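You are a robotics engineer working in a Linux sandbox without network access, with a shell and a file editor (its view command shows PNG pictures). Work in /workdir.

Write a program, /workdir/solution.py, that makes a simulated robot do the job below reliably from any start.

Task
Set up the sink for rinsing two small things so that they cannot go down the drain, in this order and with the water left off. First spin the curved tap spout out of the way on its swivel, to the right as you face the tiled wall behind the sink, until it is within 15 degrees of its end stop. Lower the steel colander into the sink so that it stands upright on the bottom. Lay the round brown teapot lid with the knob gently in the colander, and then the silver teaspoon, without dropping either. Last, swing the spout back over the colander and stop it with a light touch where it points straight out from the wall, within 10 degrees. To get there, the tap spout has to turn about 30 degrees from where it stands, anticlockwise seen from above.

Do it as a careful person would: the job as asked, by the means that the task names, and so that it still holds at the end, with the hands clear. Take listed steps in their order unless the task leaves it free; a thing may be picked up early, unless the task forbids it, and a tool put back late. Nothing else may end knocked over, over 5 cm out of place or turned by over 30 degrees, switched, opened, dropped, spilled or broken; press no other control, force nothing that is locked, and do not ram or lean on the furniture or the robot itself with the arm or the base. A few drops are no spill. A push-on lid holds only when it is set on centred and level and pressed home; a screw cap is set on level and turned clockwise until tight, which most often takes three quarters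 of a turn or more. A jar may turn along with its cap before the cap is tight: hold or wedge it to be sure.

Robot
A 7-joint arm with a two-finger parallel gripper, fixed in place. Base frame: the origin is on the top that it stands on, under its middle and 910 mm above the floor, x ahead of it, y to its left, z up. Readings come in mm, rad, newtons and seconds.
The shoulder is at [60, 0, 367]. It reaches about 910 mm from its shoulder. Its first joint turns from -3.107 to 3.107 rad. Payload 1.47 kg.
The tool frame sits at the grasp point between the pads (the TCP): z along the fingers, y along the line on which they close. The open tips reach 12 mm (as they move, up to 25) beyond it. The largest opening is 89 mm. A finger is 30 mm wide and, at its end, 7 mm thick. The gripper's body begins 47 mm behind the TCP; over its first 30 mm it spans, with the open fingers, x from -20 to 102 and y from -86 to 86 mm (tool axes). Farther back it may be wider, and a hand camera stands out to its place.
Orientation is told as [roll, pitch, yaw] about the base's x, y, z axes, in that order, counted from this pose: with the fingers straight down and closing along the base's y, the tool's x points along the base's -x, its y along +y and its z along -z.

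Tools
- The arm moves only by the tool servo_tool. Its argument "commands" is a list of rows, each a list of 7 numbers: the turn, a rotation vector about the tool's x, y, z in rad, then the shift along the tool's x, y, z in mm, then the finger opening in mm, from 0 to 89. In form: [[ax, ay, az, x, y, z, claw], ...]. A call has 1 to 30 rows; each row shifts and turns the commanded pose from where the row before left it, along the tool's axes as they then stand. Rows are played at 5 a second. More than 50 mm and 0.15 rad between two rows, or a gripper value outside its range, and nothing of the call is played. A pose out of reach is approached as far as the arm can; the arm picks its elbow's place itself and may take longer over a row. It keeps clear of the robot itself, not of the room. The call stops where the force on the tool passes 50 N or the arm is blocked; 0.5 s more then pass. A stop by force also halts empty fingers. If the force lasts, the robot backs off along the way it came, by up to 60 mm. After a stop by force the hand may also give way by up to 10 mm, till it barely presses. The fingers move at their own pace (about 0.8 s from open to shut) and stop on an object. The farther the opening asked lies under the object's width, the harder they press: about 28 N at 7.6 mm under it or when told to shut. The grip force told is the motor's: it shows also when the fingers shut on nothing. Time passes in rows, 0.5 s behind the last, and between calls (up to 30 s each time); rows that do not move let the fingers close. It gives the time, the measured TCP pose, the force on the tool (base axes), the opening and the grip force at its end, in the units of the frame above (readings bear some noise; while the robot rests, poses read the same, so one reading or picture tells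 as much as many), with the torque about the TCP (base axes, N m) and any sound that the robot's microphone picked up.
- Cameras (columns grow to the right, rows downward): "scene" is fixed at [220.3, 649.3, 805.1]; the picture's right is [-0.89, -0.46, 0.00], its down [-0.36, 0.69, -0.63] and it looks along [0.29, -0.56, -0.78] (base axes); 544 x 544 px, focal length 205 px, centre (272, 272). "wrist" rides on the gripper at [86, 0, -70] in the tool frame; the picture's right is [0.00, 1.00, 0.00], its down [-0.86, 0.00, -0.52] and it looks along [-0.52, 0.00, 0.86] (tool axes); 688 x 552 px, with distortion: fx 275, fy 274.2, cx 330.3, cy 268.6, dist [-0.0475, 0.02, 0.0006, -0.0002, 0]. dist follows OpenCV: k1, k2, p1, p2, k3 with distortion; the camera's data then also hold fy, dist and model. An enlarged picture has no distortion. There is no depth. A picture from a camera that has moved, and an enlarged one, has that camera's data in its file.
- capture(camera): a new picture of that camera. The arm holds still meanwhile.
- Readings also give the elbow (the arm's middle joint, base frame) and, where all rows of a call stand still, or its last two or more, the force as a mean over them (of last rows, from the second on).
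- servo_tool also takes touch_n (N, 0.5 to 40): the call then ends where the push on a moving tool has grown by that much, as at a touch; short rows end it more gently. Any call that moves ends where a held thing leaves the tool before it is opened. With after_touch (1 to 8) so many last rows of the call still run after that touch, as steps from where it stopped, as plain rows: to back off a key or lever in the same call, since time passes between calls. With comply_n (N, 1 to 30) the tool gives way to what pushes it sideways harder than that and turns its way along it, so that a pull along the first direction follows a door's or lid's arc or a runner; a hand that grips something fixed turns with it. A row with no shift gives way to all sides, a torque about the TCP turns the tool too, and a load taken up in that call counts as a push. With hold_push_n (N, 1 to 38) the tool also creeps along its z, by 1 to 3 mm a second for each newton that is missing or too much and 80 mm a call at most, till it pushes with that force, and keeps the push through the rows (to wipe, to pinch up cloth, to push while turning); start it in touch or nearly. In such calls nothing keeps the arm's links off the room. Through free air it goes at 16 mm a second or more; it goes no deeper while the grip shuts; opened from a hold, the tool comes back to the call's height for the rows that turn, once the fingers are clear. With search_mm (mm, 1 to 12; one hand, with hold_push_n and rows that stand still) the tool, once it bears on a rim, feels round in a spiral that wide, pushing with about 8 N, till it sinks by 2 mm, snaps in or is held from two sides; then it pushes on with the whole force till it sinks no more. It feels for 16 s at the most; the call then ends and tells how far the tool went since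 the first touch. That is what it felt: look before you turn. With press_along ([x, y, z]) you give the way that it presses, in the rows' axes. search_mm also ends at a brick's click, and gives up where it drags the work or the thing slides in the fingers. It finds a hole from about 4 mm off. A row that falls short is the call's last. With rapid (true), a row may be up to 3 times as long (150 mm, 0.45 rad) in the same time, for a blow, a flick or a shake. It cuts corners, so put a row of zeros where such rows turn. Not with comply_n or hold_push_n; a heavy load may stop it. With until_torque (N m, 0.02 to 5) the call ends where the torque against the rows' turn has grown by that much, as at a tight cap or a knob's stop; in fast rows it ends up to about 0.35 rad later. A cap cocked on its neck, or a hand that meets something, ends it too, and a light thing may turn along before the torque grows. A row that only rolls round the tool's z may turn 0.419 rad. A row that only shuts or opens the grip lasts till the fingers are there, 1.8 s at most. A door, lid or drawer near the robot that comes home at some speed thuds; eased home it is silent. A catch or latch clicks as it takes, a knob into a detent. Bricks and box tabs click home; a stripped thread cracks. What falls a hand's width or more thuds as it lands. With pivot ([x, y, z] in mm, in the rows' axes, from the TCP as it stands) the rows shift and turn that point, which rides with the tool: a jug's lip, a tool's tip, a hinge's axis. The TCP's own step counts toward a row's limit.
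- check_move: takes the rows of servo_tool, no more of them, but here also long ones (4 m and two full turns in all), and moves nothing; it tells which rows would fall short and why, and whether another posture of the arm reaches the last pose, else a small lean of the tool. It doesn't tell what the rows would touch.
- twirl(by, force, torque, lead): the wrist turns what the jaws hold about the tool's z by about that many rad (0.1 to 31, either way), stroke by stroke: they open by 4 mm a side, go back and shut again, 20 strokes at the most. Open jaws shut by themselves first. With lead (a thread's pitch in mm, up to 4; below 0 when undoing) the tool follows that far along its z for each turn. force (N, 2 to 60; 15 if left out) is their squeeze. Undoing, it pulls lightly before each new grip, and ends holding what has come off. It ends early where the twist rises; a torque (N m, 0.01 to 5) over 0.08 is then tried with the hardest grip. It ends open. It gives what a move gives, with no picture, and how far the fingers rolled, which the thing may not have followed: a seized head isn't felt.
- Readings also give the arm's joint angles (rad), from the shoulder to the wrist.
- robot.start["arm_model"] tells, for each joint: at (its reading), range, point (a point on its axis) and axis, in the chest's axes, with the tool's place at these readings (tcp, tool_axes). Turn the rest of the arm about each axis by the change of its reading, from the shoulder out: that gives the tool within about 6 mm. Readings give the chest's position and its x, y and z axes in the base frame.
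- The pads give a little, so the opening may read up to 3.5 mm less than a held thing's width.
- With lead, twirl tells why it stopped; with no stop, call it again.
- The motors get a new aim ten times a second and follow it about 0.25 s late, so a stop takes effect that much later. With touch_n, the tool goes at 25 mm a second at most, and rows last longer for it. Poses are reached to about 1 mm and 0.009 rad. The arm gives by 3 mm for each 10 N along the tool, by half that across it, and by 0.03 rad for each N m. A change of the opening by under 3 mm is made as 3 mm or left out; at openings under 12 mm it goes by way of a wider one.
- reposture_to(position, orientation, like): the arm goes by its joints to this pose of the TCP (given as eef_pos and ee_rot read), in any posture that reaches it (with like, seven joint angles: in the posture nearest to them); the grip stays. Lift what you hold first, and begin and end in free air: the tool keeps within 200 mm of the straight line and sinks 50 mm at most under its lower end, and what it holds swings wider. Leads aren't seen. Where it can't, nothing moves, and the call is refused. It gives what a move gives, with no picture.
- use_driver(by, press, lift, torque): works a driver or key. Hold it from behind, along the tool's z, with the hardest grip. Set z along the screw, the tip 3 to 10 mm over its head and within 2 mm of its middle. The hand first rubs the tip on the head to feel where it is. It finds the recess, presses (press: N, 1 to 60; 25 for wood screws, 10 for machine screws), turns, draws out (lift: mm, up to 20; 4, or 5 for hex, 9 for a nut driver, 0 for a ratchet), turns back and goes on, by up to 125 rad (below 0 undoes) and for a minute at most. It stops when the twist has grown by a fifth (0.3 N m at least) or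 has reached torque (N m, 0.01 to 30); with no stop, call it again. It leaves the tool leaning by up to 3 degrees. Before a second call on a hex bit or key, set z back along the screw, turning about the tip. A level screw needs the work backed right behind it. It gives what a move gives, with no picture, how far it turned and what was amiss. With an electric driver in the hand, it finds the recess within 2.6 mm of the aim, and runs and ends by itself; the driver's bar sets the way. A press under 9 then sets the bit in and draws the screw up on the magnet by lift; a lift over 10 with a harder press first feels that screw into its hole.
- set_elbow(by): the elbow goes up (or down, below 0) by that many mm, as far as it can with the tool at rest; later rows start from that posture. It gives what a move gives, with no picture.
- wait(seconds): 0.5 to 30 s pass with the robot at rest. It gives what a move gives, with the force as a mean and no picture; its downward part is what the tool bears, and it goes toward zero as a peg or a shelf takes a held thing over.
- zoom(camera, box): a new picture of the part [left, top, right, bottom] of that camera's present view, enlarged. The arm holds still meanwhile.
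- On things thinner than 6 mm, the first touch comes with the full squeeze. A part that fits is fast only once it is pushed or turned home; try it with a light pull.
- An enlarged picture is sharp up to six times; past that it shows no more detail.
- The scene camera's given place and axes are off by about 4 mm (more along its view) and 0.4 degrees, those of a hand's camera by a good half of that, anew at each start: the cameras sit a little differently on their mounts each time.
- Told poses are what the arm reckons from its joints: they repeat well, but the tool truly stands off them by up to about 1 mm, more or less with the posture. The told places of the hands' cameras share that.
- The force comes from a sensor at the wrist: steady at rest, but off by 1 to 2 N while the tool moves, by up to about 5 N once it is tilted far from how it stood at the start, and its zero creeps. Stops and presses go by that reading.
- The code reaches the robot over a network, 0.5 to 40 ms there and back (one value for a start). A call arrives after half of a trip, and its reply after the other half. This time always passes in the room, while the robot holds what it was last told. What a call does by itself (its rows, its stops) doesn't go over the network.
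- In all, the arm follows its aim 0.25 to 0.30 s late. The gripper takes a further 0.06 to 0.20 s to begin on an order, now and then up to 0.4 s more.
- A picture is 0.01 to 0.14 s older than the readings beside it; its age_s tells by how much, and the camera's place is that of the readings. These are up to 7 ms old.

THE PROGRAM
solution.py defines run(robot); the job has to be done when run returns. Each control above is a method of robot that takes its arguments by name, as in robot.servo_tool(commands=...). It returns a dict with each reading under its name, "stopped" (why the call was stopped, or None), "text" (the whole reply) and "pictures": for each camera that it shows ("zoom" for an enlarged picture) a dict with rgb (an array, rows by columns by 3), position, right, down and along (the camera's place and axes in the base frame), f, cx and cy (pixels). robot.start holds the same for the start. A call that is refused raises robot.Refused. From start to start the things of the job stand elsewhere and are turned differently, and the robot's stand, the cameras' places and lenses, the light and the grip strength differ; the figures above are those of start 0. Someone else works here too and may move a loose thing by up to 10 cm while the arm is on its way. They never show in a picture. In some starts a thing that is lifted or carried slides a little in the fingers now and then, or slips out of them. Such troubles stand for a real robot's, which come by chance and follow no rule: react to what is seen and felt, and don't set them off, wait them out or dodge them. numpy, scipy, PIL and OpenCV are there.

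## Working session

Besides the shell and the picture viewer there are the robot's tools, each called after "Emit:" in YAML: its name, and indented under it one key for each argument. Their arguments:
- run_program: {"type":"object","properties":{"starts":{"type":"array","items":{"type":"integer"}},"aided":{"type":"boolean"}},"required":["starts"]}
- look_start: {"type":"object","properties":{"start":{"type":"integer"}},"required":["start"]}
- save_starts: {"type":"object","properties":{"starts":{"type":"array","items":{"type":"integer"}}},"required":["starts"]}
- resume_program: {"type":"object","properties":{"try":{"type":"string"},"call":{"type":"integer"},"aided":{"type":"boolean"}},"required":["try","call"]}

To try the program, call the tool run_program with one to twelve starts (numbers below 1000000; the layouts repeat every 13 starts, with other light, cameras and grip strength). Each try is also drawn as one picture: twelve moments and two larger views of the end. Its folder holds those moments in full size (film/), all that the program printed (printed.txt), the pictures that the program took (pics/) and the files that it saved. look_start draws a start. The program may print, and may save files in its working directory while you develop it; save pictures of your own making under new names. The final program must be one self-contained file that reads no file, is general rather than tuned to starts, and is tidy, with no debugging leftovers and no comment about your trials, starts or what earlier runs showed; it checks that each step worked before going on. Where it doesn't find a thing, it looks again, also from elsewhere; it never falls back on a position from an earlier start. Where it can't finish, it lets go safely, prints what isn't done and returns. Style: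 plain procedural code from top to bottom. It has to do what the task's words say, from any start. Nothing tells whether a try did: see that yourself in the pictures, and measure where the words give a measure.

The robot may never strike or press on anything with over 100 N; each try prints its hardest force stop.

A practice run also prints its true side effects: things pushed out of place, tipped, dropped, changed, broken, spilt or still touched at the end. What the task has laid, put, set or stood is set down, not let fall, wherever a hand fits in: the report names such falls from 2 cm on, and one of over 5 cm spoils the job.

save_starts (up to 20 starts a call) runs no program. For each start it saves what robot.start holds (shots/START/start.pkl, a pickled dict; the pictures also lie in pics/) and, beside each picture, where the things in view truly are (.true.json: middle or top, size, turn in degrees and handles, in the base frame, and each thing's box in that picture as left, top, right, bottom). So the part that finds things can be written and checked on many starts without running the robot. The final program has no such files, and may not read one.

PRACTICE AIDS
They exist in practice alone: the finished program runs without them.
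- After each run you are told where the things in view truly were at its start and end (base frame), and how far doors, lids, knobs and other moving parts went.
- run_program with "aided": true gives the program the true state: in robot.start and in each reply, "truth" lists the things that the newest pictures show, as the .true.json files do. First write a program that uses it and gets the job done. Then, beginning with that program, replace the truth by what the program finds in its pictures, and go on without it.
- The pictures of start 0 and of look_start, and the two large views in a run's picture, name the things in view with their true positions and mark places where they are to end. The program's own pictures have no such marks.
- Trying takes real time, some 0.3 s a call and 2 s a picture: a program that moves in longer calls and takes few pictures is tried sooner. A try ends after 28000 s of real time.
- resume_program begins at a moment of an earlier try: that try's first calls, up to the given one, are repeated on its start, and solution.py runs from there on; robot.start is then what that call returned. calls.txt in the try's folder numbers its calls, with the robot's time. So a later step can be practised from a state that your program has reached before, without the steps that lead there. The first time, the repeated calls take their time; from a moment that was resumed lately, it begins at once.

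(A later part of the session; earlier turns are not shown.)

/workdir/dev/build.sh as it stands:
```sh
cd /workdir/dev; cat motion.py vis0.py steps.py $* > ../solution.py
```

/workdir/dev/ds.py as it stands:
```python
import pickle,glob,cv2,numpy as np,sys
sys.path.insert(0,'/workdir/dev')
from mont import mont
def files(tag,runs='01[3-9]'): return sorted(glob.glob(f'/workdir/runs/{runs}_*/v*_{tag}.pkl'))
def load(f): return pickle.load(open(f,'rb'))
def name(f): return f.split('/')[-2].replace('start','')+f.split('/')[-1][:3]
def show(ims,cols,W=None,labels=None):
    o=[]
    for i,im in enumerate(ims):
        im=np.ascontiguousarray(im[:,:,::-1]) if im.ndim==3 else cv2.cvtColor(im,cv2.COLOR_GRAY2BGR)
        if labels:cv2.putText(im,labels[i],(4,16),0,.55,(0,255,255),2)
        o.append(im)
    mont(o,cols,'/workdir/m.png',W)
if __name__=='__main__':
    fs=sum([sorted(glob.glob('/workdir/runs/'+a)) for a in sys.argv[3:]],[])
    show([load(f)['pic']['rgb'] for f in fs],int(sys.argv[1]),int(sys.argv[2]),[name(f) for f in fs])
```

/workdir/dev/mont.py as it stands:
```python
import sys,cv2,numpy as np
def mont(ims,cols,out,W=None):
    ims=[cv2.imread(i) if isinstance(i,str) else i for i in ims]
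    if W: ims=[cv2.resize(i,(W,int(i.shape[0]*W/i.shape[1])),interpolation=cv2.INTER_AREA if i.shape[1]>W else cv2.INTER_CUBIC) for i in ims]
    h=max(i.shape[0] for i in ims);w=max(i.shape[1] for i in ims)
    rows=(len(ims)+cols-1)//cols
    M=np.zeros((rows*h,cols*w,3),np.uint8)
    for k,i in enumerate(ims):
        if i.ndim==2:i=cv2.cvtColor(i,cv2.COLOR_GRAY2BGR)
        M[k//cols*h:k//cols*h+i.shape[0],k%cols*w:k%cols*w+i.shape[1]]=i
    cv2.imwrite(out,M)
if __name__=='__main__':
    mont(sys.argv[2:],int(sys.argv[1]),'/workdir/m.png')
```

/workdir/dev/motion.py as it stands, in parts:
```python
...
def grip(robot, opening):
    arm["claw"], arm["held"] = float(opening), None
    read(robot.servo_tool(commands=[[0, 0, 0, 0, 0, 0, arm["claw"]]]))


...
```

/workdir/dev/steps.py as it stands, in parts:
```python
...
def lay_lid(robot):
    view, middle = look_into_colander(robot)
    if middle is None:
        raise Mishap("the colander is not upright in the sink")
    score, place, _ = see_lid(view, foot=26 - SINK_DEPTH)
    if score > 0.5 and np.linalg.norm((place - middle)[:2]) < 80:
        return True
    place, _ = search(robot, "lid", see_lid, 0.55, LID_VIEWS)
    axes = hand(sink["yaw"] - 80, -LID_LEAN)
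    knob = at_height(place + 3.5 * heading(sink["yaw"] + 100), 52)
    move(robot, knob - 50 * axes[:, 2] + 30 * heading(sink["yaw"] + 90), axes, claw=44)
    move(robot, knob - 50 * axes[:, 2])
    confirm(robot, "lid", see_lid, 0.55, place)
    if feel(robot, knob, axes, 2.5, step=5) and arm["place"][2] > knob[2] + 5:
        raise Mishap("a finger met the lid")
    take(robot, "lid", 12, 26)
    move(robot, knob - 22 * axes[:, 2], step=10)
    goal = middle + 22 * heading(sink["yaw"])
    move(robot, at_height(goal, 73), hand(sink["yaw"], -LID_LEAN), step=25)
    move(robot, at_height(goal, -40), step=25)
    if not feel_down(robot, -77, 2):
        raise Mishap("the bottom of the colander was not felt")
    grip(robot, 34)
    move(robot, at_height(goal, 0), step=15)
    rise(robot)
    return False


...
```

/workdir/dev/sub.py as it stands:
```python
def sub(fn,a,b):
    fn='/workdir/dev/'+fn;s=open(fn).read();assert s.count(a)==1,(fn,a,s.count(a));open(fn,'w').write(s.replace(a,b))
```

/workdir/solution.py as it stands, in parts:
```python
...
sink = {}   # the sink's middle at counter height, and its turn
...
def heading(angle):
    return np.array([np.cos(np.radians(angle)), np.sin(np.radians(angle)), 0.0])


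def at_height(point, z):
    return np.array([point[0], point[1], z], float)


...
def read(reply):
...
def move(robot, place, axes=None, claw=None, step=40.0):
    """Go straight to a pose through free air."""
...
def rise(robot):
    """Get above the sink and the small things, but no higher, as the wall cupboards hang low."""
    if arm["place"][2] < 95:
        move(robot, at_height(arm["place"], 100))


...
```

```bash
cd /workdir && cat dev/vis0.py; cat dev/hook.py; cat dev/t34.py; cat dev/l.sh; cat dev/sum.py
```

```text
# Seeing

def picture(robot):
    shot = robot.capture(camera="wrist")["pictures"]["wrist"]
    return {"image": np.asarray(shot["rgb"], np.float32),
            "place": np.array(shot["position"]) + arm["axes"] @ arm["camera offset"],
            "axes": np.array([shot["right"], shot["down"], shot["along"]], float),
            "lens": (shot["f"], shot.get("fy", shot["f"]), shot["cx"], shot["cy"], *shot.get("dist", [0] * 5))}


def project(view, points):
    """Pixel columns and rows of points, and whether the camera sees them past the gripper's body."""
    fx, fy, cx, cy, k1, k2, p1, p2, k3 = view["lens"]
    x, y, z = np.moveaxis((points - view["place"]) @ view["axes"].T, -1, 0)
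    x, y = x / np.maximum(z, 1.0), y / np.maximum(z, 1.0)
    r = np.minimum(x * x + y * y, 4.0)
    radial = 1 + r * (k1 + r * (k2 + r * k3))
    u = cx + fx * (x * radial + 2 * p1 * x * y + p2 * (r + 2 * x * x))
    v = cy + fy * (y * radial + 2 * p2 * x * y + p1 * (r + 2 * y * y))
    return u, v, (z > 1) & (y < 0.66) & (u > 2) & (u < view["image"].shape[1] - 3) & (v > 2)


def plan_view(view, middle, reach, pixel):
    """The level plane through middle as seen from above: columns along x, rows along y."""
    steps = pixel * np.arange(-int(reach / pixel), int(reach / pixel) + 1)
    points = middle + np.dstack([*np.meshgrid(steps, steps), np.zeros((len(steps),) * 2)])
    u, v, seen = project(view, points)
    image = cv2.remap(view["image"], u.astype(np.float32), v.astype(np.float32), cv2.INTER_LINEAR,
                      borderMode=cv2.BORDER_REPLICATE)
    return {"image": image, "seen": seen, "points": points, "middle": middle, "pixel": pixel}


def edge_field(image, contrast=5.0):
    """The squared direction of edges, as complex numbers of size near 1 where an edge is clear."""
    down, right = np.gradient(cv2.GaussianBlur(image, (0, 0), 1.0), axis=(0, 1))
    way = 1j * right - down
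    return (way ** 2).mean(-1) / ((np.abs(way) ** 2).mean(-1) + contrast ** 2)


def brownness(image):
    return (image[..., 0] - image[..., 2]) / (image.sum(-1) + 10)


def woodiness(image):
    """High on the wooden counter and low on steel. One part stands up to shade, the other to glare."""
    parts = brownness(image), image[..., 0] ** 2 - image[..., 2] ** 2
    return 0.1 * sum(part / max(np.percentile(part, 75), 0.01) for part in parts)


def colour_field(image, tint, contrast=0.012):
    """The direction of a tint's edges; it runs anticlockwise round a thing with less of the tint."""
    down, right = np.gradient(tint(cv2.GaussianBlur(image, (0, 0), 1.0)))
    way = 1j * right - down
    return way / np.hypot(np.abs(way), contrast)


def ring(radius, half_x=0.0, half_y=0.0):
    """A circle, or a rectangle with corners of that radius, as complex numbers."""
    around = np.exp(1j * np.radians(np.arange(2.5, 365, 5)))
    return radius * around + half_x * np.sign(around.real) + 1j * half_y * np.sign(around.imag)


def line_scores(field, line, half, power):
    """How well the field follows a line, given in pixels, at each place where the line could lie."""
    length = np.r_[0, np.cumsum(np.abs(np.diff(line)))]
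    points = np.interp(np.arange(0, length[-1], 0.5), length, line)
    way = np.gradient(points)
    kernel = np.zeros((2 * half + 1,) * 2, complex)
    cells = np.round(points.imag).astype(int) + half, np.round(points.real).astype(int) + half
    np.add.at(kernel, cells, (way / np.abs(way)) ** power / len(points))
    pairs = [np.dstack([part.real, part.imag]).astype(np.float32) for part in (field, kernel)]
    return np.maximum(cv2.matchTemplate(*pairs, cv2.TM_CCORR), 0)


def match_outline(plan, lines, yaws=(0.0,), tint=None):
    """Score, place and yaw at which all lines of an outline fit a plan view best."""
    field = (colour_field(plan["image"], tint) if tint else edge_field(plan["image"])) * plan["seen"]
    half = int(max(np.abs(line).max() for line in lines) / plan["pixel"]) + 2
    best = (-1.0, None, None)
    for yaw in yaws:
        turned = [line * np.exp(1j * np.radians(yaw)) / plan["pixel"] for line in lines]
        scores = np.prod([line_scores(field, line, half, 1 if tint else 2) for line in turned], 0)
        scores **= 1 / len(lines)
        if scores.max() > best[0]:
            row, column = np.unravel_index(scores.argmax(), scores.shape)
            around = cv2.getRectSubPix(scores, (3, 3), (float(column), float(row)))
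            fine = [(c - a) / max(2 * (2 * b - a - c), 1e-6) for a, b, c in (around[1], around[:, 1])]
            shift = np.add((column, row), fine) - len(scores) // 2
            best = scores.max(), plan["middle"] + plan["pixel"] * np.r_[shift, 0], float(yaw)
    return best


def trace(view, field, lines):
    """How well the picture's edges follow lines in space, for each set of lines that is given."""
    u, v, seen = project(view, lines)
    way = np.gradient(u + 1j * v, axis=-1)
    edges = map_coordinates(field.real, [v, u], order=1) + 1j * map_coordinates(field.imag, [v, u], order=1)
    fit = (edges * (np.abs(way) / way) ** 2).real * seen
    return fit.sum((-1, -2)) / np.maximum(seen.sum((-1, -2)), 0.5 * np.prod(seen.shape[-2:]))


def grid(*ranges):
    return np.stack(np.meshgrid(*ranges), -1).reshape(-1, len(ranges))


def calibrate_camera(view):
    """Measure how far the camera sits off its told place, from where it sees the open fingers."""
    edges = [((15, 52.8, -4), (15, 52.8, 11)), ((15, 51.8, 12), (15, 47.8, 12)),
             ((11, 44.5, 10.8), (-10, 44.5, 10.8)), ((-13.2, 44.5, 7), (-13.2, 44.5, -19))]
    fingers = np.array([np.linspace(*edge, 8) * [1, side, 1] for edge in edges for side in (1, -1)])
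    in_tool = dict(view, place=CAMERA, axes=view["axes"] @ arm["axes"])
    field, offset = edge_field(view["image"], 12.0), np.zeros(3)
    for steps in (np.arange(-12, 12.1), np.arange(-1, 1.1, 0.25)):
        offsets = offset + grid(steps, steps, steps)
        scores = trace(in_tool, field, fingers - offsets[:, None, None])
        offset = offsets[scores.argmax()]
    if scores.max() > 0.4:
        arm["camera offset"] = offset


# The things: each of these gives a score from 0 to 1 for how well it was seen, a place and a turn

def see_sink(view):
    outline = [ring(55, 109, 93), np.r_[185 - 100j, ring(25, 161, 151)[:36] - 1, -187 - 100j]]
    plan = plan_view(view, at_height(view["place"], 0), 480, 3)
    _, place, yaw = match_outline(plan, outline[:1], range(-30, 31, 3))
    _, place, yaw = match_outline(plan_view(view, place, 260, 1), outline, yaw + np.arange(-4, 4.1, 0.5))
    score, drain, _ = match_outline(plan_view(view, at_height(place, -SINK_DEPTH), 80, 1), [ring(59.5)])
    return score, at_height(drain, 0), yaw


def see_spout(view):
    """Fit both edges of the front half of the arch."""
    angles, bend, outlines = np.arange(-65, 65.1, 0.5), np.radians(np.linspace(-3, 100, 40))[:, None], []
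    for angle in angles:
        out = heading(sink["yaw"] + 90 + angle)
        tube = by_sink(*TAP_PIVOT, 147) + 56 * (out + np.cos(bend) * out + np.sin(bend) * UP)
        side = np.cross(np.gradient(tube, axis=0), tube - view["place"])
        side *= 9 / np.linalg.norm(side, axis=1, keepdims=True)
        outlines.append([tube + side, tube - side])
    scores = trace(view, edge_field(view["image"], 4.0), np.array(outlines))
    return scores.max(), by_sink(*TAP_PIVOT, 0), angles[scores.argmax()]


def see_colander(view, foot=0.0):
    """Fit both edges of the rim, which works only if the colander stands upright at this level."""
    plan = plan_view(view, at_height(view["place"], foot + RIM_HEIGHT), 320, 1.5)
    score, place, _ = match_outline(plan, [ring(119.8), ring(112)])
    handle = np.array([118 - 32j, 140 - 28j, 147 - 20j, 147 + 20j, 140 + 28j, 118 + 32j])
    plan = plan_view(view, place - 3 * UP, 156, 1.5)
    turns = sink["yaw"] + np.arange(-90, 90, 2)
    yaw = max((match_outline(plan, [side * handle], turns) for side in (1, -1)), key=lambda fit: fit[0])[2]
    return score, at_height(place, foot), yaw


def see_lid(view, foot=0.0):
    plan = plan_view(view, at_height(view["place"], foot + 9.5), 280, 1)
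    return match_outline(plan, np.array_split(ring(42.8)[::-1], 3), tint=brownness)


def spoon_outline():
    """The two sides of the bowl and of the handle, anticlockwise, with the bowl towards +x."""
    bowl = 47 + 23 * ring(1)[:36].real + 14j * ring(1)[:36].imag
    handle = np.array([20 + 2.3j, -50 + 4.3j, -66 + 4j, -69])
    return [bowl, handle, handle[::-1].conj(), bowl[::-1].conj()]


def see_spoon(view):
    plan = plan_view(view, at_height(view["place"], 8), 280, 2)
    x, y, _ = np.moveaxis(from_sink(plan["points"]), -1, 0)
    plan["seen"] &= (np.abs(x) > 186) | (y > 177)
    return match_outline(plan, spoon_outline(), range(0, 360, 4), tint=woodiness)


def new_area(before, after, middle):
    """How many square mm in the colander differ between two pictures, whatever their exposure."""
    old, new = (cv2.GaussianBlur(plan_view(view, middle + 35 * UP, 95, 1)["image"].mean(-1), (0, 0), 1.5)
                for view in (before, after))
    old = np.interp(old, np.sort(old, None), np.sort(new, None))
    changed = np.abs(new - old) > 0.2 * np.median(new)
    return cv2.morphologyEx(changed.astype(np.uint8), cv2.MORPH_OPEN, np.ones((5, 5))).sum()


import pickle,sys
class Spy:
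    def __init__(s,robot):
        s.r=robot;s.start=robot.start;s.Refused=robot.Refused;s.log=open('log.txt','w');s.T={};s.n=0;s.k=0
    def say(s,*a):print(*a,file=s.log,flush=True)
    def __getattr__(s,name):
        f=getattr(s.r,name)
        def g(**k):
            r=f(**k);s.k+=1
            t=r.get('truth',[]);t=t.get('things',t) if isinstance(t,dict) else t
            if isinstance(t,dict):t=sum([v if isinstance(v,list) else [v] for v in t.values()],[])
            T={o['name']:o for o in t}
            if 'elbow' in r and name not in('capture','zoom'):
                s.say(s.k,name[:5],len(k.get('commands','')),'t',r['time'],r['eef_pos'],'el',round(r['elbow'][2]),'q',np.round(r['joint angles'],1)[3:],'F',r['contact_force'],*(['T',r['wrist_torque']] if arm['held'] else []),'w',r['gripper_width'],('STOP '+r['stopped'][:110]) if r.get('stopped') else '')
                x=[t for t in r['text'].split('\n') if t.split(':')[0] not in('time','eef_pos','ee_rot','contact_force','wrist_torque','gripper_width','gripper_force','joint angles','elbow','chest position','chest axes','stopped','stops so far') and not t.startswith(('joints allow','stopped in','hardest press'))]
                if x:s.say('    NOTE',' | '.join(x)[:300])
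            if name in('capture','zoom'):
                s.T.update(T);s.n+=1
                fr=sys._getframe(1);st=[]
                while fr and fr.f_code.co_name not in('run','carry_out'):st.append(fr.f_code.co_name);fr=fr.f_back
                tag='-'.join(x.split('_')[-1] for x in st[::-1] if x not in('picture','look','look_by_sink','swing_spout'))
                pic=r['pictures']['zoom' if name=='zoom' else k['camera']]
                pickle.dump(dict(pic=pic,truth=T,all=dict(s.T),p=arm['place'],R=arm['axes'],w=arm['width'],offset=arm['camera offset'],sink={k:sink[k] for k in('middle','yaw') if k in sink}),open(f"v{s.n:02d}_{tag}.pkl",'wb'))
                s.say(s.k,' SNAP',s.n,tag,*[f"{k[-5:]}{o['centre'] if 'now' not in o else ''} {o.get('now',o.get('yaw'))}/{o.get('tilt','')}" for k,o in T.items() if k in('tap spout','colander','teapot lid','teaspoon')])
            return r
        return g
def _wrap(n):
    f=globals()[n]
    def g(*a,**k):
        r=f(*a,**k);_spy.say('      SEE',n,*([round(float(r[0]),2),np.round(r[1],1).tolist(),r[2]] if isinstance(r,tuple) else [r]));return r
    globals()[n]=g
for _n in('see_sink','see_spout','see_colander','see_lid','see_spoon','new_area'):_wrap(_n)
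_run=run;_let_go=let_go;_recover=recover
_grip=grip
def grip(robot,opening):
    if SNAPS and arm['held']:picture(robot)
    _grip(robot,opening)
def recover(robot):
    _spy.say('RECOVER');picture(robot);_recover(robot)
def run(robot):
    global _spy
    _spy=Spy(robot);_run(_spy)
SNAPS=True
from ds import *
import os
for run in sorted(glob.glob('/workdir/runs/01[3-9]_*')):
    last={};out=[]
    for f in sorted(glob.glob(run+'/v*.pkl')):
        d=load(f)
        for k in('colander','teapot lid','teaspoon'):
            o=d['truth'].get(k)
            if not o:continue
            c=np.array(o['centre'])
            if k in last and 8<np.linalg.norm((c-last[k])[:2])<110 and abs(c[2]-last[k][2])<3 and c[2]>0:out.append(f"{f.split('/')[-1][:-4]} {k} {last[k][:2]}->{c[:2]} {o['yaw']}")
            last[k]=c
    if out:print(run.split('/')[-1],out)
grep -v TEXT $1/log.txt | sed 's/\.0\b//g; s/the commanded pose.*//; s/tap spou\[[^]]*\]/sp/; s/  */ /g' | cut -c1-190
import sys,glob,re,numpy as np
for r in sorted(sum([glob.glob('/workdir/runs/'+a+'_*') for a in sys.argv[1:]],[])):
    L=open(r+'/log.txt').read().split('\n');o=[]
    for l in L:
        if 'RECOVER' in l:o.append('!')
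        m=re.search(r'SEE (?:see_|new_)(\w+) (\S+)',l)
        if m:o.append(m[1][:3]+(m[2][1:] if m[2].startswith('0.') else m[2]))
    print(r.split('/')[-1],' '.join(o))
```

```bash
cd /workdir && sed -i "s#glob.glob('/workdir/runs/01\[3-9\]_\*')#glob.glob('/workdir/runs/'+sys.argv[1]+'_*')#; s/^import os/import os,sys/" dev/t34.py && python3 dev/sum.py 027; cd dev; python3 t34.py 027; cd ..; ls runs/027_start202 | head -50; for r in runs/027_*; do echo $r; cat $r/printed.txt | head; done
```

```text
027_start200 sin.92 sin.96 spo.64 spo.67 col.26 col.86 col.71 col.9 col.9 lid.32 lid.97 lid.89 col.94 lid.95 col.93 spo.88 spo.87 col.94 are2602 spo.68 spo.64
027_start201 sin.93 sin.95 spo.63 spo.66 col.26 col.72 col.7 col.28 col.82 col.68 col.9 col.89 lid.26 lid.92 lid.84 col.94 lid.96 col.93 spo.86 spo.84 col.93 are3203 spo.62 spo.64
027_start202 sin.91 sin.94 spo.59 spo.72 col.26 col.85 col.66 col.85 col.84 lid.28 lid.96 lid.89 ! col.85 lid.21 lid.92 lid.86 col.89 lid.97 col.89 spo.88 spo.81 col.9 are3217 spo.7 spo.61
027_start203 sin.87 sin.96 spo.63 spo.67 col.25 col.84 col.51 col.91 col.91 lid.24 lid.97 lid.86 col.93 lid.96 col.93 spo.83 spo.87 col.93 are2714 spo.58 spo.64
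027_start204 sin.91 sin.95 spo.61 spo.63 col.26 col.88 col.68 col.89 col.88 lid.22 lid.92 lid.84 col.93 lid.95 col.92 spo.61 spo.85 spo.73 col.93 are2940 spo.61 spo.68
027_start205 sin.9 sin.95 spo.62 spo.72 col.25 col.87 col.67 col.89 col.89 lid.23 lid.92 lid.84 col.93 lid.94 col.93 spo.81 spo.75 col.93 are2691 spo.71 spo.67
027_start206 sin.89 sin.95 spo.6 spo.77 col.26 col.89 col.54 col.88 col.87 lid.24 lid.86 lid.82 col.92 lid.94 col.92 spo.84 spo.86 col.92 are1906 spo.76 spo.63
027_start207 sin.95 sin.96 spo.61 spo.76 col.26 col.86 col.67 ! col.26 col.79 col.7 col.25 col.93 col.67 col.87 col.87 lid.22 lid.9 lid.83 col.92 lid.96 col.92 spo.85 spo.83 col.88 are3036 spo.75 spo.68
027_start208 sin.87 sin.96 spo.63 spo.71 col.25 col.88 col.65 col.89 col.91 lid.21 lid.97 lid.9 col.93 lid.96 col.93 spo.88 spo.89 col.94 are2616 spo.75 spo.57
027_start209 sin.9 sin.95 spo.59 spo.63 col.27 col.79 col.66 col.9 col.9 lid.23 lid.94 lid.88 col.91 lid.93 col.91 spo.83 spo.73 col.91 are3324 spo.66 spo.61
027_start210 sin.91 sin.94 spo.61 spo.73 col.27 col.86 col.68 col.87 col.88 lid.24 lid.95 lid.88 col.93 lid.94 col.93 spo.87 spo.85 col.92 are1945 spo.74 spo.65
027_start211 sin.92 sin.95 spo.55 spo.74 col.26 col.87 col.68 col.87 col.88 lid.22 lid.94 lid.89 col.89 lid.95 col.89 spo.82 spo.84 col.89 are1258 spo.76 spo.67
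027_start201 ['v06_colander-search colander [  70. -360.]->[  28. -325.] -180.0', 'v08_colander-go-grip colander [  28. -325.]->[  47. -344.] 180.0']
027_start202 ['v12_recover teapot lid [ 225. -430.]->[ 200. -367.] -180.0']
027_start207 ['v08_recover colander [  20. -360.]->[ -27. -331.] -180.0', 'v12_colander-go-grip colander [ -27. -331.]->[   5. -364.] 180.0']
calls.txt
film
film.png
log.txt
pics
printed.txt
solution.py
v01_sink.pkl
v02_sink-search.pkl
v03_aside-search.pkl
v04_aside-search.pkl
v05_colander-colander.pkl
v06_colander-search.pkl
v07_colander-confirm.pkl
v08_colander-colander.pkl
v09_lid-colander.pkl
v10_lid-search.pkl
v11_lid-confirm.pkl
v12_recover.pkl
v13_lid-colander.pkl
v14_lid-search.pkl
v15_lid-confirm.pkl
v16_lid-grip.pkl
v17_lid-colander.pkl
v18_spoon-colander.pkl
v19_spoon-search.pkl
v20_spoon-confirm.pkl
v21_spoon-go-grip.pkl
v22_spoon-colander.pkl
v23_back-search.pkl
v24_back-search.pkl
runs/027_start200
All done.
runs/027_start201
All done.
runs/027_start202
Trying again, as the fingers missed the lid.
All done.
runs/027_start203
All done.
runs/027_start204
All done.
runs/027_start205
All done.
runs/027_start206
All done.
runs/027_start207
Trying again, as a finger met the colander.
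All done.
runs/027_start208
All done.
runs/027_start209
All done.
runs/027_start210
All done.
runs/027_start211
All done.
```

```bash
cd /workdir && for r in runs/027_*; do echo $r; grep SNAP $r/log.txt | grep -E "lid-grip|colander-grip|lid-colander|spoon-colander|spoon-go-grip|spoon-grip|go-grip" | sed 's/\.0\b//g' | cut -c1-170; done | head -100
```

```text
runs/027_start200
50  SNAP 9 lid-colander spout 56.8/ ander[467, -405, -75] 178/0 t lid[225, -430, 20] -180/0 spoon[245, -289, 7] -70/0
66  SNAP 12 lid-grip spout 56.8/ ander[467, -405, -75] 178/0 t lid[491, -408, -92] -100/0 spoon[245, -289, 7] -70/0
73  SNAP 13 lid-colander spout 56.8/ ander[463, -406, -75] 178/1 t lid[482, -407, -96] -101/1 spoon[245, -289, 7] -70/0
75  SNAP 14 spoon-colander spout 56.8/ ander[463, -406, -75] 178/1 t lid[482, -407, -96] -101/1 spoon[245, -289, 7] -70/0
93  SNAP 17 spoon-go-grip spout 56.8/ ander[463, -406, -75] 178/1 t lid[482, -407, -96] -101/1 spoon[428, -421, -89] -91/12
98  SNAP 18 spoon-colander spout 56.8/ ander[463, -406, -75] 178/1 t lid[482, -407, -96] -101/1 spoon[441, -419, -97] -87/11
runs/027_start201
36  SNAP 8 colander-go-grip spout 57/ ander[47, -344, 63] 180/0 t lid[291, -390, 20] 174/0 spoon[278, -239, 7] 80/0
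71  SNAP 13 lid-colander spout 57/ ander[518, -406, -75] 177/1 t lid[291, -390, 20] 174/0 spoon[278, -239, 7] 80/0
87  SNAP 16 lid-grip spout 57/ ander[520, -406, -75] 177/0 t lid[543, -405, -92] -106/1 spoon[278, -239, 7] 80/0
94  SNAP 17 lid-colander spout 57/ ander[518, -406, -75] 177/1 t lid[537, -406, -96] -107/1 spoon[278, -239, 7] 80/0
96  SNAP 18 spoon-colander spout 57/ ander[518, -406, -75] 177/1 t lid[537, -406, -96] -107/1 spoon[278, -239, 7] 80/0
115  SNAP 21 spoon-go-grip spout 57/ ander[516, -406, -75] 177/1 t lid[536, -406, -95] -107/1 spoon[483, -421, -92] 90/16
120  SNAP 22 spoon-colander spout 57/ ander[517, -406, -75] 177/1 t lid[537, -406, -96] -107/1 spoon[486, -422, -92] 90/25
runs/027_start202
49  SNAP 9 lid-colander spout 57.2/ ander[467, -407, -75] 179/1 t lid[225, -430, 20] -180/0 spoon[229, -232, 7] 83/0
66  SNAP 13 lid-colander spout 57.2/ ander[467, -407, -75] 179/1 t lid[200, -367, 20] -180/0 spoon[229, -232, 7] 83/0
83  SNAP 16 lid-grip spout 57.2/ ander[467, -407, -75] 178/0 t lid[492, -408, -90] -100/0 spoon[229, -232, 7] 83/0
90  SNAP 17 lid-colander spout 57.2/ ander[462, -408, -75] 179/2 t lid[480, -408, -96] -100/2 spoon[229, -232, 7] 83/0
92  SNAP 18 spoon-colander spout 57.2/ ander[462, -408, -75] 179/2 t lid[480, -408, -96] -100/2 spoon[229, -232, 7] 83/0
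111  SNAP 21 spoon-go-grip spout 57.2/ ander[461, -408, -75] 179/1 t lid[479, -408, -95] -100/1 spoon[426, -424, -90] 89/18
116  SNAP 22 spoon-colander spout 57.2/ ander[462, -408, -75] 179/2 t lid[480, -408, -96] -100/2 spoon[428, -424, -91] 89/25
runs/027_start203
49  SNAP 9 lid-colander spout 55.7/ ander[470, -409, -75] -179/2 t lid[225, -430, 20] -180/0 spoon[238, -251, 7] -60/0
65  SNAP 12 lid-grip spout 55.7/ ander[472, -409, -75] -179/1 t lid[497, -409, -91] -100/0 spoon[238, -251, 7] -60/0
72  SNAP 13 lid-colander spout 55.7/ ander[472, -409, -75] -179/1 t lid[491, -408, -96] -100/1 spoon[238, -251, 7] -60/0
74  SNAP 14 spoon-colander spout 55.7/ ander[472, -409, -75] -179/1 t lid[491, -408, -96] -100/1 spoon[238, -251, 7] -60/0
92  SNAP 17 spoon-go-grip spout 55.7/ ander[470, -409, -75] -179/1 t lid[489, -408, -95] -100/1 spoon[439, -424, -92] -90/12
97  SNAP 18 spoon-colander spout 55.7/ ander[472, -409, -75] -179/1 t lid[491, -408, -96] -100/1 spoon[447, -422, -96] -92/12
runs/027_start204
47  SNAP 9 lid-colander spout 55.7/ ander[469, -404, -75] 178/1 t lid[242, -452, 20] -173/0 spoon[385, -209, 7] 9/0
63  SNAP 12 lid-grip spout 55.7/ ander[468, -405, -75] 178/0 t lid[495, -405, -89] -94/0 spoon[385, -209, 7] 9/0
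70  SNAP 13 lid-colander spout 55.7/ ander[466, -405, -75] 178/1 t lid[485, -405, -96] -93/1 spoon[385, -209, 7] 9/0
72  SNAP 14 spoon-colander spout 55.7/ ander[466, -405, -75] 178/1 t lid[485, -405, -96] -93/1 spoon[385, -209, 7] 9/0
98  SNAP 18 spoon-go-grip spout 55.7/ ander[464, -405, -75] 178/0 t lid[484, -405, -95] -93/0 spoon[430, -419, -91] 89/16
103  SNAP 19 spoon-colander spout 55.7/ ander[466, -405, -75] 178/1 t lid[485, -405, -96] -93/1 spoon[432, -420, -92] 88/25
runs/027_start205
48  SNAP 9 lid-colander spout 55.5/ ander[468, -406, -75] 180/1 t lid[238, -443, 20] -106/0 spoon[319, -184, 7] 0/0
64  SNAP 12 lid-grip spout 55.5/ ander[469, -406, -75] 179/0 t lid[494, -405, -92] -26/1 spoon[319, -184, 7] 0/0
71  SNAP 13 lid-colander spout 55.5/ ander[467, -405, -75] 179/2 t lid[487, -404, -96] -24/2 spoon[319, -184, 7] 0/0
73  SNAP 14 spoon-colander spout 55.5/ ander[467, -405, -75] 179/2 t lid[487, -404, -96] -24/2 spoon[319, -184, 7] 0/0
94  SNAP 17 spoon-go-grip spout 55.5/ ander[464, -405, -75] 180/0 t lid[485, -404, -95] -24/0 spoon[432, -421, -92] 89/17
99  SNAP 18 spoon-colander spout 55.5/ ander[467, -405, -75] 180/2 t lid[487, -404, -96] -24/2 spoon[435, -420, -92] 90/26
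runs/027_start206
50  SNAP 9 lid-colander spout 55.6/ ander[471, -406, -75] 180/0 t lid[241, -480, 20] 101/0 spoon[230, -244, 7] -80/0
66  SNAP 12 lid-grip spout 55.6/ ander[471, -406, -75] 180/1 t lid[496, -406, -92] -179/0 spoon[230, -244, 7] -80/0
73  SNAP 13 lid-colander spout 55.6/ ander[472, -406, -75] 180/1 t lid[492, -407, -96] -179/1 spoon[230, -244, 7] -80/0
75  SNAP 14 spoon-colander spout 55.6/ ander[472, -406, -75] 180/1 t lid[492, -407, -96] -179/1 spoon[230, -244, 7] -80/0
94  SNAP 17 spoon-go-grip spout 55.6/ ander[470, -406, -75] 180/1 t lid[491, -406, -95] -179/1 spoon[436, -421, -91] -91/12
100  SNAP 18 spoon-colander spout 55.6/ ander[472, -406, -75] 180/1 t lid[492, -406, -96] -179/1 spoon[456, -418, -97] -81/11
runs/027_start207
51  SNAP 12 colander-go-grip spout 56.7/ ander[5, -364, 63] 180/1 t lid[242, -471, 20] -167/0 spoon[238, -252, 7] 117/0
85  SNAP 17 lid-colander spout 56.7/ ander[467, -407, -75] 180/0 t lid[242, -471, 20] -167/0 spoon[238, -252, 7] 117/0
101  SNAP 20 lid-grip spout 56.7/ ander[467, -407, -75] 180/0 t lid[491, -409, -92] -87/0 spoon[238, -252, 7] 117/0
108  SNAP 21 lid-colander spout 56.7/ ander[464, -408, -75] 180/2 t lid[484, -409, -96] -89/2 spoon[238, -252, 7] 117/0
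110  SNAP 22 spoon-colander spout 56.7/ ander[464, -408, -75] 180/2 t lid[484, -409, -96] -89/2 spoon[238, -252, 7] 117/0
129  SNAP 25 spoon-go-grip spout 56.7/ ander[462, -408, -75] 180/0 t lid[482, -409, -95] -89/0 spoon[428, -422, -91] 90/16
134  SNAP 26 spoon-colander spout 56.7/ ander[464, -408, -75] 180/2 t lid[484, -409, -96] -89/2 spoon[434, -422, -93] 91/25
runs/027_start208
49  SNAP 9 lid-colander spout 55.7/ ander[468, -406, -75] 179/1 t lid[225, -430, 20] -180/0 spoon[223, -259, 7] -99/0
65  SNAP 12 lid-grip spout 55.7/ ander[469, -406, -75] 179/0 t lid[494, -406, -91] -101/0 spoon[223, -259, 7] -99/0
72  SNAP 13 lid-colander spout 55.7/ ander[464, -406, -75] 179/2 t lid[482, -406, -96] -101/2 spoon[223, -259, 7] -99/0
74  SNAP 14 spoon-colander spout 55.7/ ander[464, -406, -75] 179/2 t lid[482, -406, -96] -101/2 spoon[223, -259, 7] -99/0
93  SNAP 17 spoon-go-grip spout 55.7/ ander[463, -405, -75] 178/1 t lid[481, -405, -96] -101/1 spoon[427, -419, -87] -91/13
98  SNAP 18 spoon-colander spout 55.7/ ander[463, -405, -75] 178/2 t lid[482, -405, -96] -101/2 spoon[439, -417, -95] -94/33
runs/027_start209
50  SNAP 9 lid-colander spout 55.9/ ander[465, -402, -75] 178/1 t lid[230, -384, 20] -88/0 spoon[309, -202, 7] 5/0
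66  SNAP 12 lid-grip spout 55.9/ ander[466, -402, -75] 178/1 t lid[489, -401, -92] -8/1 spoon[309, -202, 7] 5/0
73  SNAP 13 lid-colander spout 55.9/ ander[460, -403, -75] 178/1 t lid[479, -403, -96] -7/1 spoon[309, -202, 7] 5/0
75  SNAP 14 spoon-colander spout 55.9/ ander[460, -403, -75] 178/1 t lid[479, -403, -96] -7/1 spoon[309, -202, 7] 5/0
96  SNAP 17 spoon-go-grip spout 55.9/ ander[460, -403, -75] 178/1 t lid[479, -403, -96] -7/1 spoon[426, -420, -90] 91/16
101  SNAP 18 spoon-colander spout 55.9/ ander[460, -403, -75] 178/1 t lid[479, -403, -96] -7/1 spoon[429, -420, -92] 93/25
runs/027_start210
49  SNAP 9 lid-colander spout 56/ ander[469, -405, -75] 179/0 t lid[231, -455, 20] -1/0 spoon[220, -230, 7] -90/0
65  SNAP 12 lid-grip spout 56/ ander[470, -405, -75] 179/0 t lid[495, -406, -90] 80/0 spoon[220, -230, 7] -90/0
72  SNAP 13 lid-colander spout 56/ ander[467, -406, -75] 179/2 t lid[486, -406, -96] 79/2 spoon[220, -230, 7] -90/0
74  SNAP 14 spoon-colander spout 56/ ander[467, -406, -75] 179/2 t lid[486, -406, -96] 79/2 spoon[220, -230, 7] -90/0
93  SNAP 17 spoon-go-grip spout 56/ ander[465, -406, -75] 179/1 t lid[484, -406, -95] 79/1 spoon[433, -420, -88] -90/14
98  SNAP 18 spoon-colander spout 56/ ander[467, -406, -75] 179/2 t lid[486, -406, -96] 79/2 spoon[449, -415, -97] -87/16
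runs/027_start211
50  SNAP 9 lid-colander spout 56.6/ ander[466, -404, -75] 178/1 t lid[228, -378, 20] -1/0 spoon[249, -231, 7] -109/0
66  SNAP 12 lid-grip spout 56.6/ ander[467, -404, -75] 178/0 t lid[491, -405, -91] 79/0 spoon[249, -231, 7] -109/0
73  SNAP 13 lid-colander spout 56.6/ ander[461, -405, -75] 177/1 t lid[480, -406, -96] 78/1 spoon[249, -231, 7] -109/0
75  SNAP 14 spoon-colander spout 56.6/ ander[461, -405, -75] 177/1 t lid[480, -406, -96] 78/1 spoon[249, -231, 7] -109/0
94  SNAP 17 spoon-go-grip spout 56.6/ ander[461, -405, -75] 177/1 t lid[479, -406, -96] 78/1 spoon[425, -420, -89] -91/12
99  SNAP 18 spoon-colander spout 56.6/ ander[461, -405, -75] 177/1 t lid[480, -406, -96] 78/1 spoon[452, -412, -98] -80/12
```

```bash
cd /workdir && for s in 209 211 206; do echo == $s; sh dev/l.sh runs/027_start$s | awk '$1>=58 && $1<=75' ; done
```

```text
== 209
58 servo 11 t 84.5 [228.5, -380.8, 51.8] el 374 q [2.5 2.1 1. 2.3] F [0.1, 0.1, -0.2] w 43.9 
59 servo 1 t 85.9 [228.6, -379.9, 52] el 375 q [2.5 2.1 1. 2.3] F [0.1, -0.4, 0.3] w 19.6 
60 servo 3 t 87.1 [226.1, -374.1, 72] el 385 q [2.6 2. 1.1 2.3] F [0.1, 0.2, -1.3] T [-0.04, 0.02, -0.01] w 19.6 
61 servo 8 t 89.2 [414.8, -394.9, 73.6] el 372 q [2.1 2. 1.3 1.6] F [-0.4, -0.1, -1.1] T [0.02, -0.08, 0.02] w 19.6 
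62 servo 3 t 90.4 [485.2, -401.8, 72.8] el 366 q [1.9 1.9 1.5 1.4] F [0.2, 0.2, -0.2] T [-0.01, 0.06, -0.02] w 19.6 
63 servo 5 t 92 [485.1, -402, -40.3] el 312 q [1.7 2.1 1.3 1.4] F [0.3, 0, -0.5] T [0.02, 0.06, -0.01] w 19.6 
64 servo 13 t 94.3 [484.6, -402.5, -60.4] el 305 q [1.7 2.1 1.3 1.4] F [0, -0.1, 0.2] T [-0.01, 0.11, -0.02] w 19.6 STOP stopped in row 9: the force on the tool changed by as much as was ask
65 servo 6 t 95.3 [484.5, -402, -60.4] el 306 q [1.7 2.1 1.3 1.4] F [-0.4, 0.3, 0.2] T [-0.03, 0.06, 0] w 19.6 STOP stopped in row 2: the force on the tool changed by as much as was asked; 
66 SNAP 12 lid-grip spout 55.9/ ander[466, -402, -75] 178/1 t lid[489, -401, -92] -8/1 spoon[309, -202, 7] 5/0
67 servo 1 t 96.5 [485, -401.3, -60.1] el 306 q [1.7 2.1 1.3 1.4] F [0.4, 0.3, -0.1] w 34.5 
68 servo 5 t 98 [484.8, -402.4, 0.2] el 339 q [1.8 2. 1.3 1.4] F [-0.1, 0.2, -0.3] w 34.5 
69 servo 3 t 99.3 [485.1, -402.1, 100] el 382 q [1.9 1.9 1.5 1.4] F [0.5, 0.3, 0.1] w 34.5 
70 servo 8 t 101.5 [474.5, -372.2, 105.7] el 331 q [1.9 1.7 1.4 0.7] F [0.6, 0, 0.2] w 88.3 
71 set_e 0 t 102.6 [475.2, -372.6, 105.4] el 415 q [1.9 1.5 1.1 0.7] F [0.2, -0.1, 0.3] w 88.3 
72 servo 6 t 104.4 [466.7, -348.4, 110.2] el 386 q [2.1 1.5 0.9 0.2] F [0.2, 0.8, -0.1] w 88.3 
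73 SNAP 13 lid-colander spout 55.9/ ander[460, -403, -75] 178/1 t lid[479, -403, -96] -7/1 spoon[309, -202, 7] 5/0
74 servo 1 t 106 [466.5, -349.9, 110.3] el 387 q [2.1 1.5 0.9 0.2] F [0.5, 0.2, -0.3] w 88.3 
75 SNAP 14 spoon-colander spout 55.9/ ander[460, -403, -75] 178/1 t lid[479, -403, -96] -7/1 spoon[309, -202, 7] 5/0
== 211
58 servo 10 t 97.2 [226.5, -374.1, 51.7] el 386 q [2.5 2. 1. 2.4] F [0, -0.2, 0.3] w 44.1 
59 servo 1 t 98.4 [226.4, -374.3, 52.2] el 387 q [2.5 2. 1. 2.4] F [-0.3, -0.5, 0.6] w 19.6 
60 servo 3 t 99.6 [224.4, -367.3, 73.1] el 401 q [2.6 2. 1. 2.4] F [0, -0.4, -0.4] T [0.05, 0.02, 0.01] w 19.6 
61 servo 8 t 101.9 [416, -394.6, 72.5] el 382 q [2.1 2. 1.3 1.7] F [-0.3, 0.4, -0.3] T [-0.04, -0.02, -0.01] w 19.6 
62 servo 3 t 103.2 [486.8, -405.3, 73.7] el 374 q [1.9 1.9 1.4 1.4] F [-0.1, 0.2, -0.4] T [-0.03, 0, -0.01] w 19.6 
63 servo 5 t 104.8 [487.9, -405.4, -40.1] el 321 q [1.7 2.1 1.3 1.4] F [0.2, 0.4, -0.3] T [-0.05, 0.07, -0.01] w 19.6 
64 servo 13 t 107 [487, -405.5, -58.8] el 314 q [1.7 2.1 1.2 1.4] F [-0.4, 0.5, 0.7] T [-0.03, 0.05, -0.03] w 19.6 STOP stopped in row 8: the force on the tool changed by as much as was aske
65 servo 7 t 108 [487.1, -405.4, -58.8] el 315 q [1.7 2.1 1.2 1.4] F [-0.1, 0.4, 1] T [-0.03, 0.06, -0.03] w 19.6 STOP stopped in row 2: the force on the tool changed by as much as was asked
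66 SNAP 12 lid-grip spout 56.6/ ander[467, -404, -75] 178/0 t lid[491, -405, -91] 79/0 spoon[249, -231, 7] -109/0
67 servo 1 t 109.2 [488.1, -405.1, -58.4] el 315 q [1.7 2.1 1.2 1.4] F [-0.1, 0.4, 0.6] w 34.3 
68 servo 4 t 110.6 [486.6, -404.6, 0.1] el 346 q [1.8 2. 1.3 1.4] F [0.1, 0.4, 0.5] w 34.3 
69 servo 3 t 111.8 [486.4, -405.3, 99.2] el 391 q [1.9 1.9 1.4 1.4] F [0.2, 0.4, 0] w 34.3 
70 servo 8 t 114 [477.2, -373.7, 106.1] el 345 q [1.9 1.7 1.4 0.8] F [-0.3, -0.2, 0.3] w 88.9 
71 set_e 0 t 115.1 [477.2, -373.7, 105.7] el 412 q [1.9 1.5 1.1 0.8] F [-0.1, -0.2, 0.3] w 88.9 
72 servo 6 t 116.9 [469.7, -351, 110.2] el 384 q [2.1 1.5 0.9 0.2] F [0.2, -0.4, 0.8] w 88.9 
73 SNAP 13 lid-colander spout 56.6/ ander[461, -405, -75] 177/1 t lid[480, -406, -96] 78/1 spoon[249, -231, 7] -109/0
74 servo 1 t 118.5 [469.8, -350.8, 110.2] el 384 q [2.1 1.5 0.9 0.2] F [-0.2, -0.6, 0.6] w 88.9 
75 SNAP 14 spoon-colander spout 56.6/ ander[461, -405, -75] 177/1 t lid[480, -406, -96] 78/1 spoon[249, -231, 7] -109/0
== 206
58 servo 11 t 92.1 [243.3, -478.3, 51.7] el 366 q [2.2 2. 1. 2.4] F [-0.4, -0.1, 0.2] w 44.1 
59 servo 1 t 93.3 [243.1, -478.3, 52.1] el 367 q [2.2 2. 1. 2.4] F [0, 0, 0.3] w 19.9 
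60 servo 3 t 94.5 [242.2, -469.6, 73.1] el 377 q [2.2 1.9 1.1 2.4] F [0.1, -0.1, -0.6] T [0.02, 0.02, -0.01] w 19.9 
61 servo 8 t 96.7 [424.7, -424.4, 72.4] el 381 q [2. 1.9 1.3 1.7] F [-0.4, -0.1, -0.8] T [0.02, -0.04, -0.01] w 19.9 
62 servo 3 t 97.8 [494.5, -407.1, 73.7] el 380 q [1.8 1.9 1.4 1.5] F [-0.4, -0.4, -0.6] T [0.06, -0.05, 0.01] w 19.9 
63 servo 5 t 99.5 [494.6, -405.9, -40.4] el 323 q [1.7 2.1 1.3 1.4] F [0, -0.1, -0.6] T [0.03, 0.02, -0.01] w 19.9 
64 servo 13 t 101.8 [494.7, -406.5, -59.5] el 316 q [1.7 2.1 1.2 1.4] F [0, -0.1, 0.4] T [-0.02, 0.02, -0.04] w 19.9 STOP stopped in row 9: the force on the tool changed by as much as was as
65 servo 6 t 102.8 [494.5, -406.7, -59.7] el 316 q [1.7 2.1 1.2 1.4] F [-0.2, -0.5, 0.4] T [-0.02, 0.03, -0.04] w 19.9 STOP stopped in row 2: the force on the tool changed by as much as was 
66 SNAP 12 lid-grip spout 55.6/ ander[471, -406, -75] 180/1 t lid[496, -406, -92] -179/0 spoon[230, -244, 7] -80/0
67 servo 1 t 103.8 [495, -406.1, -59.8] el 316 q [1.7 2.1 1.2 1.4] F [0.1, -0.2, 0] w 33.6 
68 servo 4 t 105.2 [493.5, -406.8, 0.1] el 348 q [1.8 2. 1.3 1.4] F [0.1, -0.4, -0.1] w 33.6 
69 servo 3 t 106.4 [493.2, -406.3, 99.2] el 394 q [1.8 1.8 1.4 1.5] F [-0.4, -0.3, 0.2] w 33.6 
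70 servo 8 t 108.6 [482.2, -374, 106.5] el 350 q [1.9 1.7 1.3 0.8] F [0.2, -0.1, 0.1] w 88.8 
71 set_e 0 t 109.7 [481.7, -374.7, 106.1] el 403 q [1.9 1.5 1.2 0.8] F [0, -0.2, 0] w 88.8 
72 servo 6 t 111.5 [473.5, -349.4, 110.5] el 371 q [2.1 1.5 1. 0.2] F [-0.1, -0.3, 0.1] w 88.8 
73 SNAP 13 lid-colander spout 55.6/ ander[472, -406, -75] 180/1 t lid[492, -407, -96] -179/1 spoon[230, -244, 7] -80/0
74 servo 1 t 113.2 [473.6, -349.5, 110.3] el 371 q [2.1 1.5 1. 0.2] F [-0.1, -0.4, 0.1] w 88.8 
75 SNAP 14 spoon-colander spout 55.6/ ander[472, -406, -75] 180/1 t lid[492, -407, -96] -179/1 spoon[230, -244, 7] -80/0
```

```bash
cd /workdir && python3 dev/ds.py 2 688 'runs/027_start209/v12*' 'runs/027_start211/v12*' 'runs/027_start206/v12*' 'runs/027_start209/v13*' 2>&1 | tail -3; cat dev/ds.py
```

```text
  File "/workdir/dev/mont.py", line 5, in mont
    h=max(i.shape[0] for i in ims);w=max(i.shape[1] for i in ims)
ValueError: max() iterable argument is empty
import pickle,glob,cv2,numpy as np,sys
sys.path.insert(0,'/workdir/dev')
from mont import mont
def files(tag,runs='01[3-9]'): return sorted(glob.glob(f'/workdir/runs/{runs}_*/v*_{tag}.pkl'))
def load(f): return pickle.load(open(f,'rb'))
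def name(f): return f.split('/')[-2].replace('start','')+f.split('/')[-1][:3]
def show(ims,cols,W=None,labels=None):
    o=[]
    for i,im in enumerate(ims):
        im=np.ascontiguousarray(im[:,:,::-1]) if im.ndim==3 else cv2.cvtColor(im,cv2.COLOR_GRAY2BGR)
        if labels:cv2.putText(im,labels[i],(4,16),0,.55,(0,255,255),2)
        o.append(im)
    mont(o,cols,'/workdir/m.png',W)
if __name__=='__main__':
    fs=sum([sorted(glob.glob('/workdir/runs/'+a)) for a in sys.argv[3:]],[])
    show([load(f)['pic']['rgb'] for f in fs],int(sys.argv[1]),int(sys.argv[2]),[name(f) for f in fs])
```

```bash
cd /workdir && python3 dev/ds.py 2 688 '027_start209/v12*' '027_start211/v12*' '027_start206/v12*' '027_start209/v13*' 2>&1 | tail -3
```

```text
(no output)
```

View /workdir/m.png

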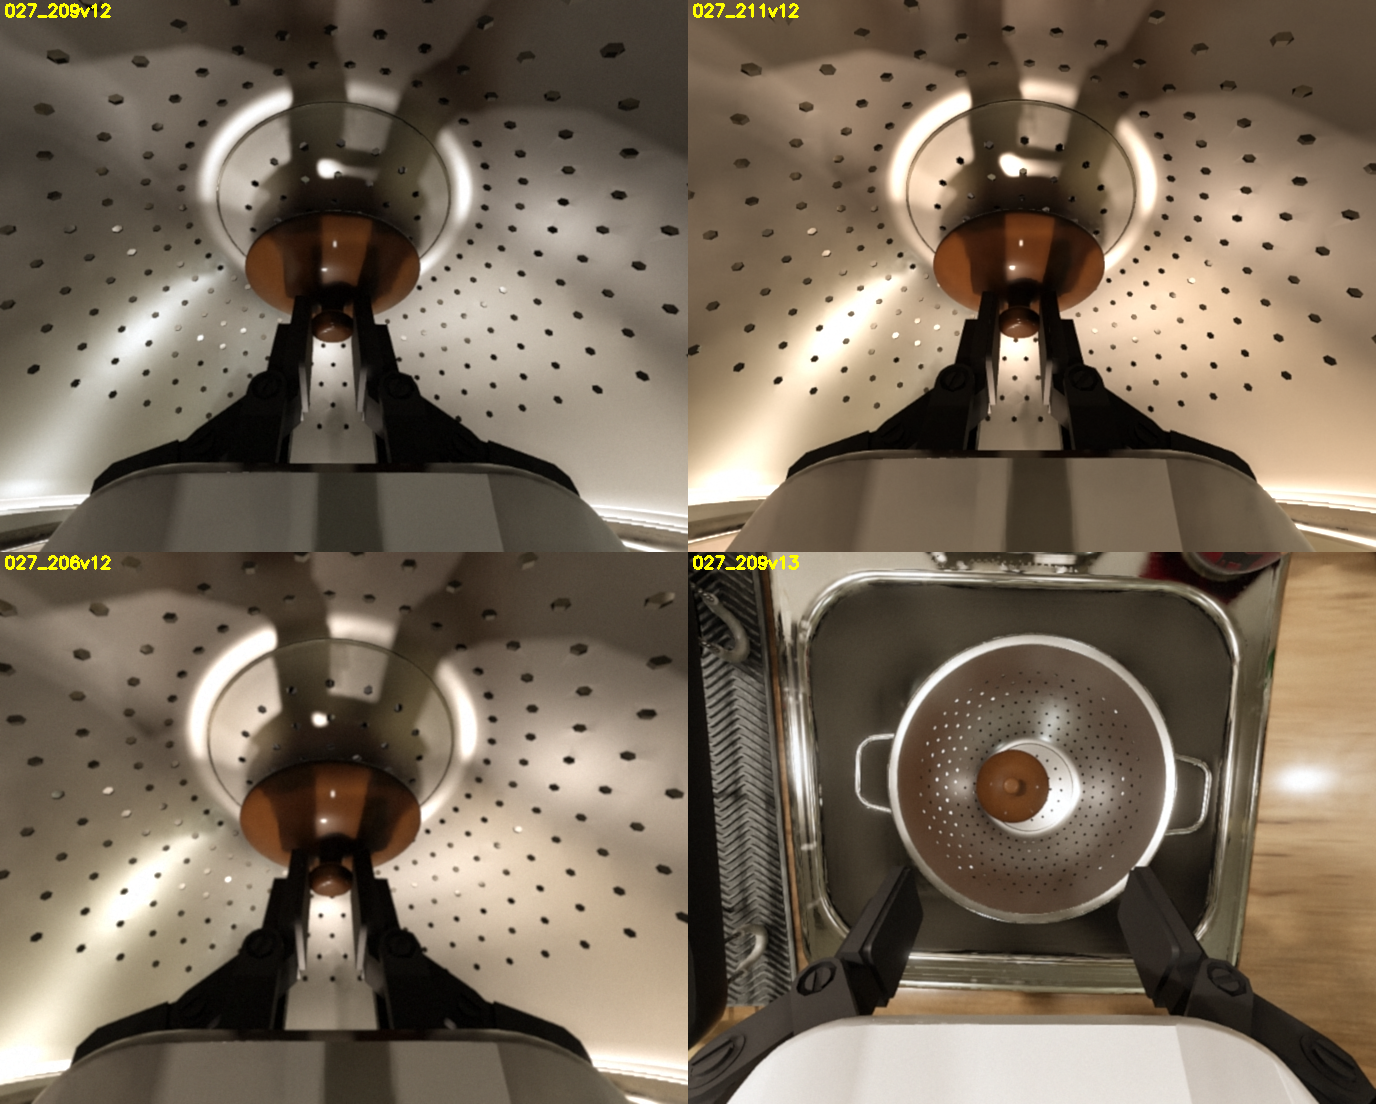

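```bash
cd /workdir/dev && cat > t37.py <<'E'
from ds import *
rows=[]
for run in sorted(sum([glob.glob('/workdir/runs/'+a+'_*') for a in sys.argv[1:]],[])):
    fs=sorted(glob.glob(run+'/v*.pkl'))
    for i,f in enumerate(fs):
        if f.endswith('lid-grip.pkl') and i+1<len(fs):
            a=load(f);b=load(fs[i+1])
            try:
                ca=np.array(a['truth']['colander']['centre']);cb=np.array(b['truth']['colander']['centre'])
                la=np.array(a['truth']['teapot lid']['centre'])
            except KeyError:continue
            rows.append((round(a['p'][0]-ca[0],1),round(a['p'][1]-ca[1],1),round(a['p'][2],1),(la-ca)[:2],la[2],(cb-ca)[:2],ca[0],name(f)))
for r in sorted(rows,key=lambda r:r[0]):print(*r)
E
python3 t37.py 023 024 025 026 027
```

```text
18.5 0.0 -60.4 [23.  1.] -92.0 [-6. -1.] 466.0 027_209v12
20.1 -1.4 -58.8 [24. -1.] -91.0 [-6. -1.] 467.0 027_211v12
20.4 -0.8 -58.4 [25. -1.] -90.0 [-3. -1.] 470.0 027_210v12
20.5 0.1 -58.5 [25.  0.] -91.0 [-5.  0.] 469.0 027_208v12
20.7 -2.4 -60.3 [24. -3.] -92.0 [-4. -1.] 467.0 027_200v12
20.9 0.5 -59.4 [23.  1.] -92.0 [-2.  0.] 520.0 027_201v16
21.2 0.6 -60.7 [25.  1.] -92.0 [-2.  1.] 469.0 027_205v12
21.6 -1.8 -60.3 [24. -2.] -92.0 [-3. -1.] 467.0 027_207v20
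21.8 0.3 -57.9 [27.  0.] -89.0 [-2.  0.] 468.0 027_204v12
22.7 -0.3 -55.2 [27. -1.] -89.0 [-1.  0.] 468.0 025_156v08
22.8 -1.7 -58.1 [25. -1.] -90.0 [-5. -1.] 467.0 027_202v16
23.5 -0.7 -59.7 [25.  0.] -92.0 [1. 0.] 471.0 027_206v12
25.4 0.3 -58.7 [25.  0.] -91.0 [0. 0.] 472.0 027_203v12
```

```bash
cd /workdir/dev && python3 - <<'E'
from sub import sub
sub('steps.py','''    goal = middle + 22 * heading(sink["yaw"])''','''    goal = middle + 23 * heading(sink["yaw"])''')
sub('steps.py','''    move(robot, at_height(goal, 0), step=15)
    rise(robot)''','''    move(robot, at_height(goal + 30 * heading(sink["yaw"]), 0), step=15)    # keeps the camera off the rim
    rise(robot)''')
E
sh build.sh hook.py; python3 -c "import ast;ast.parse(open('/workdir/solution.py').read())"
```

```text
(no output)
```

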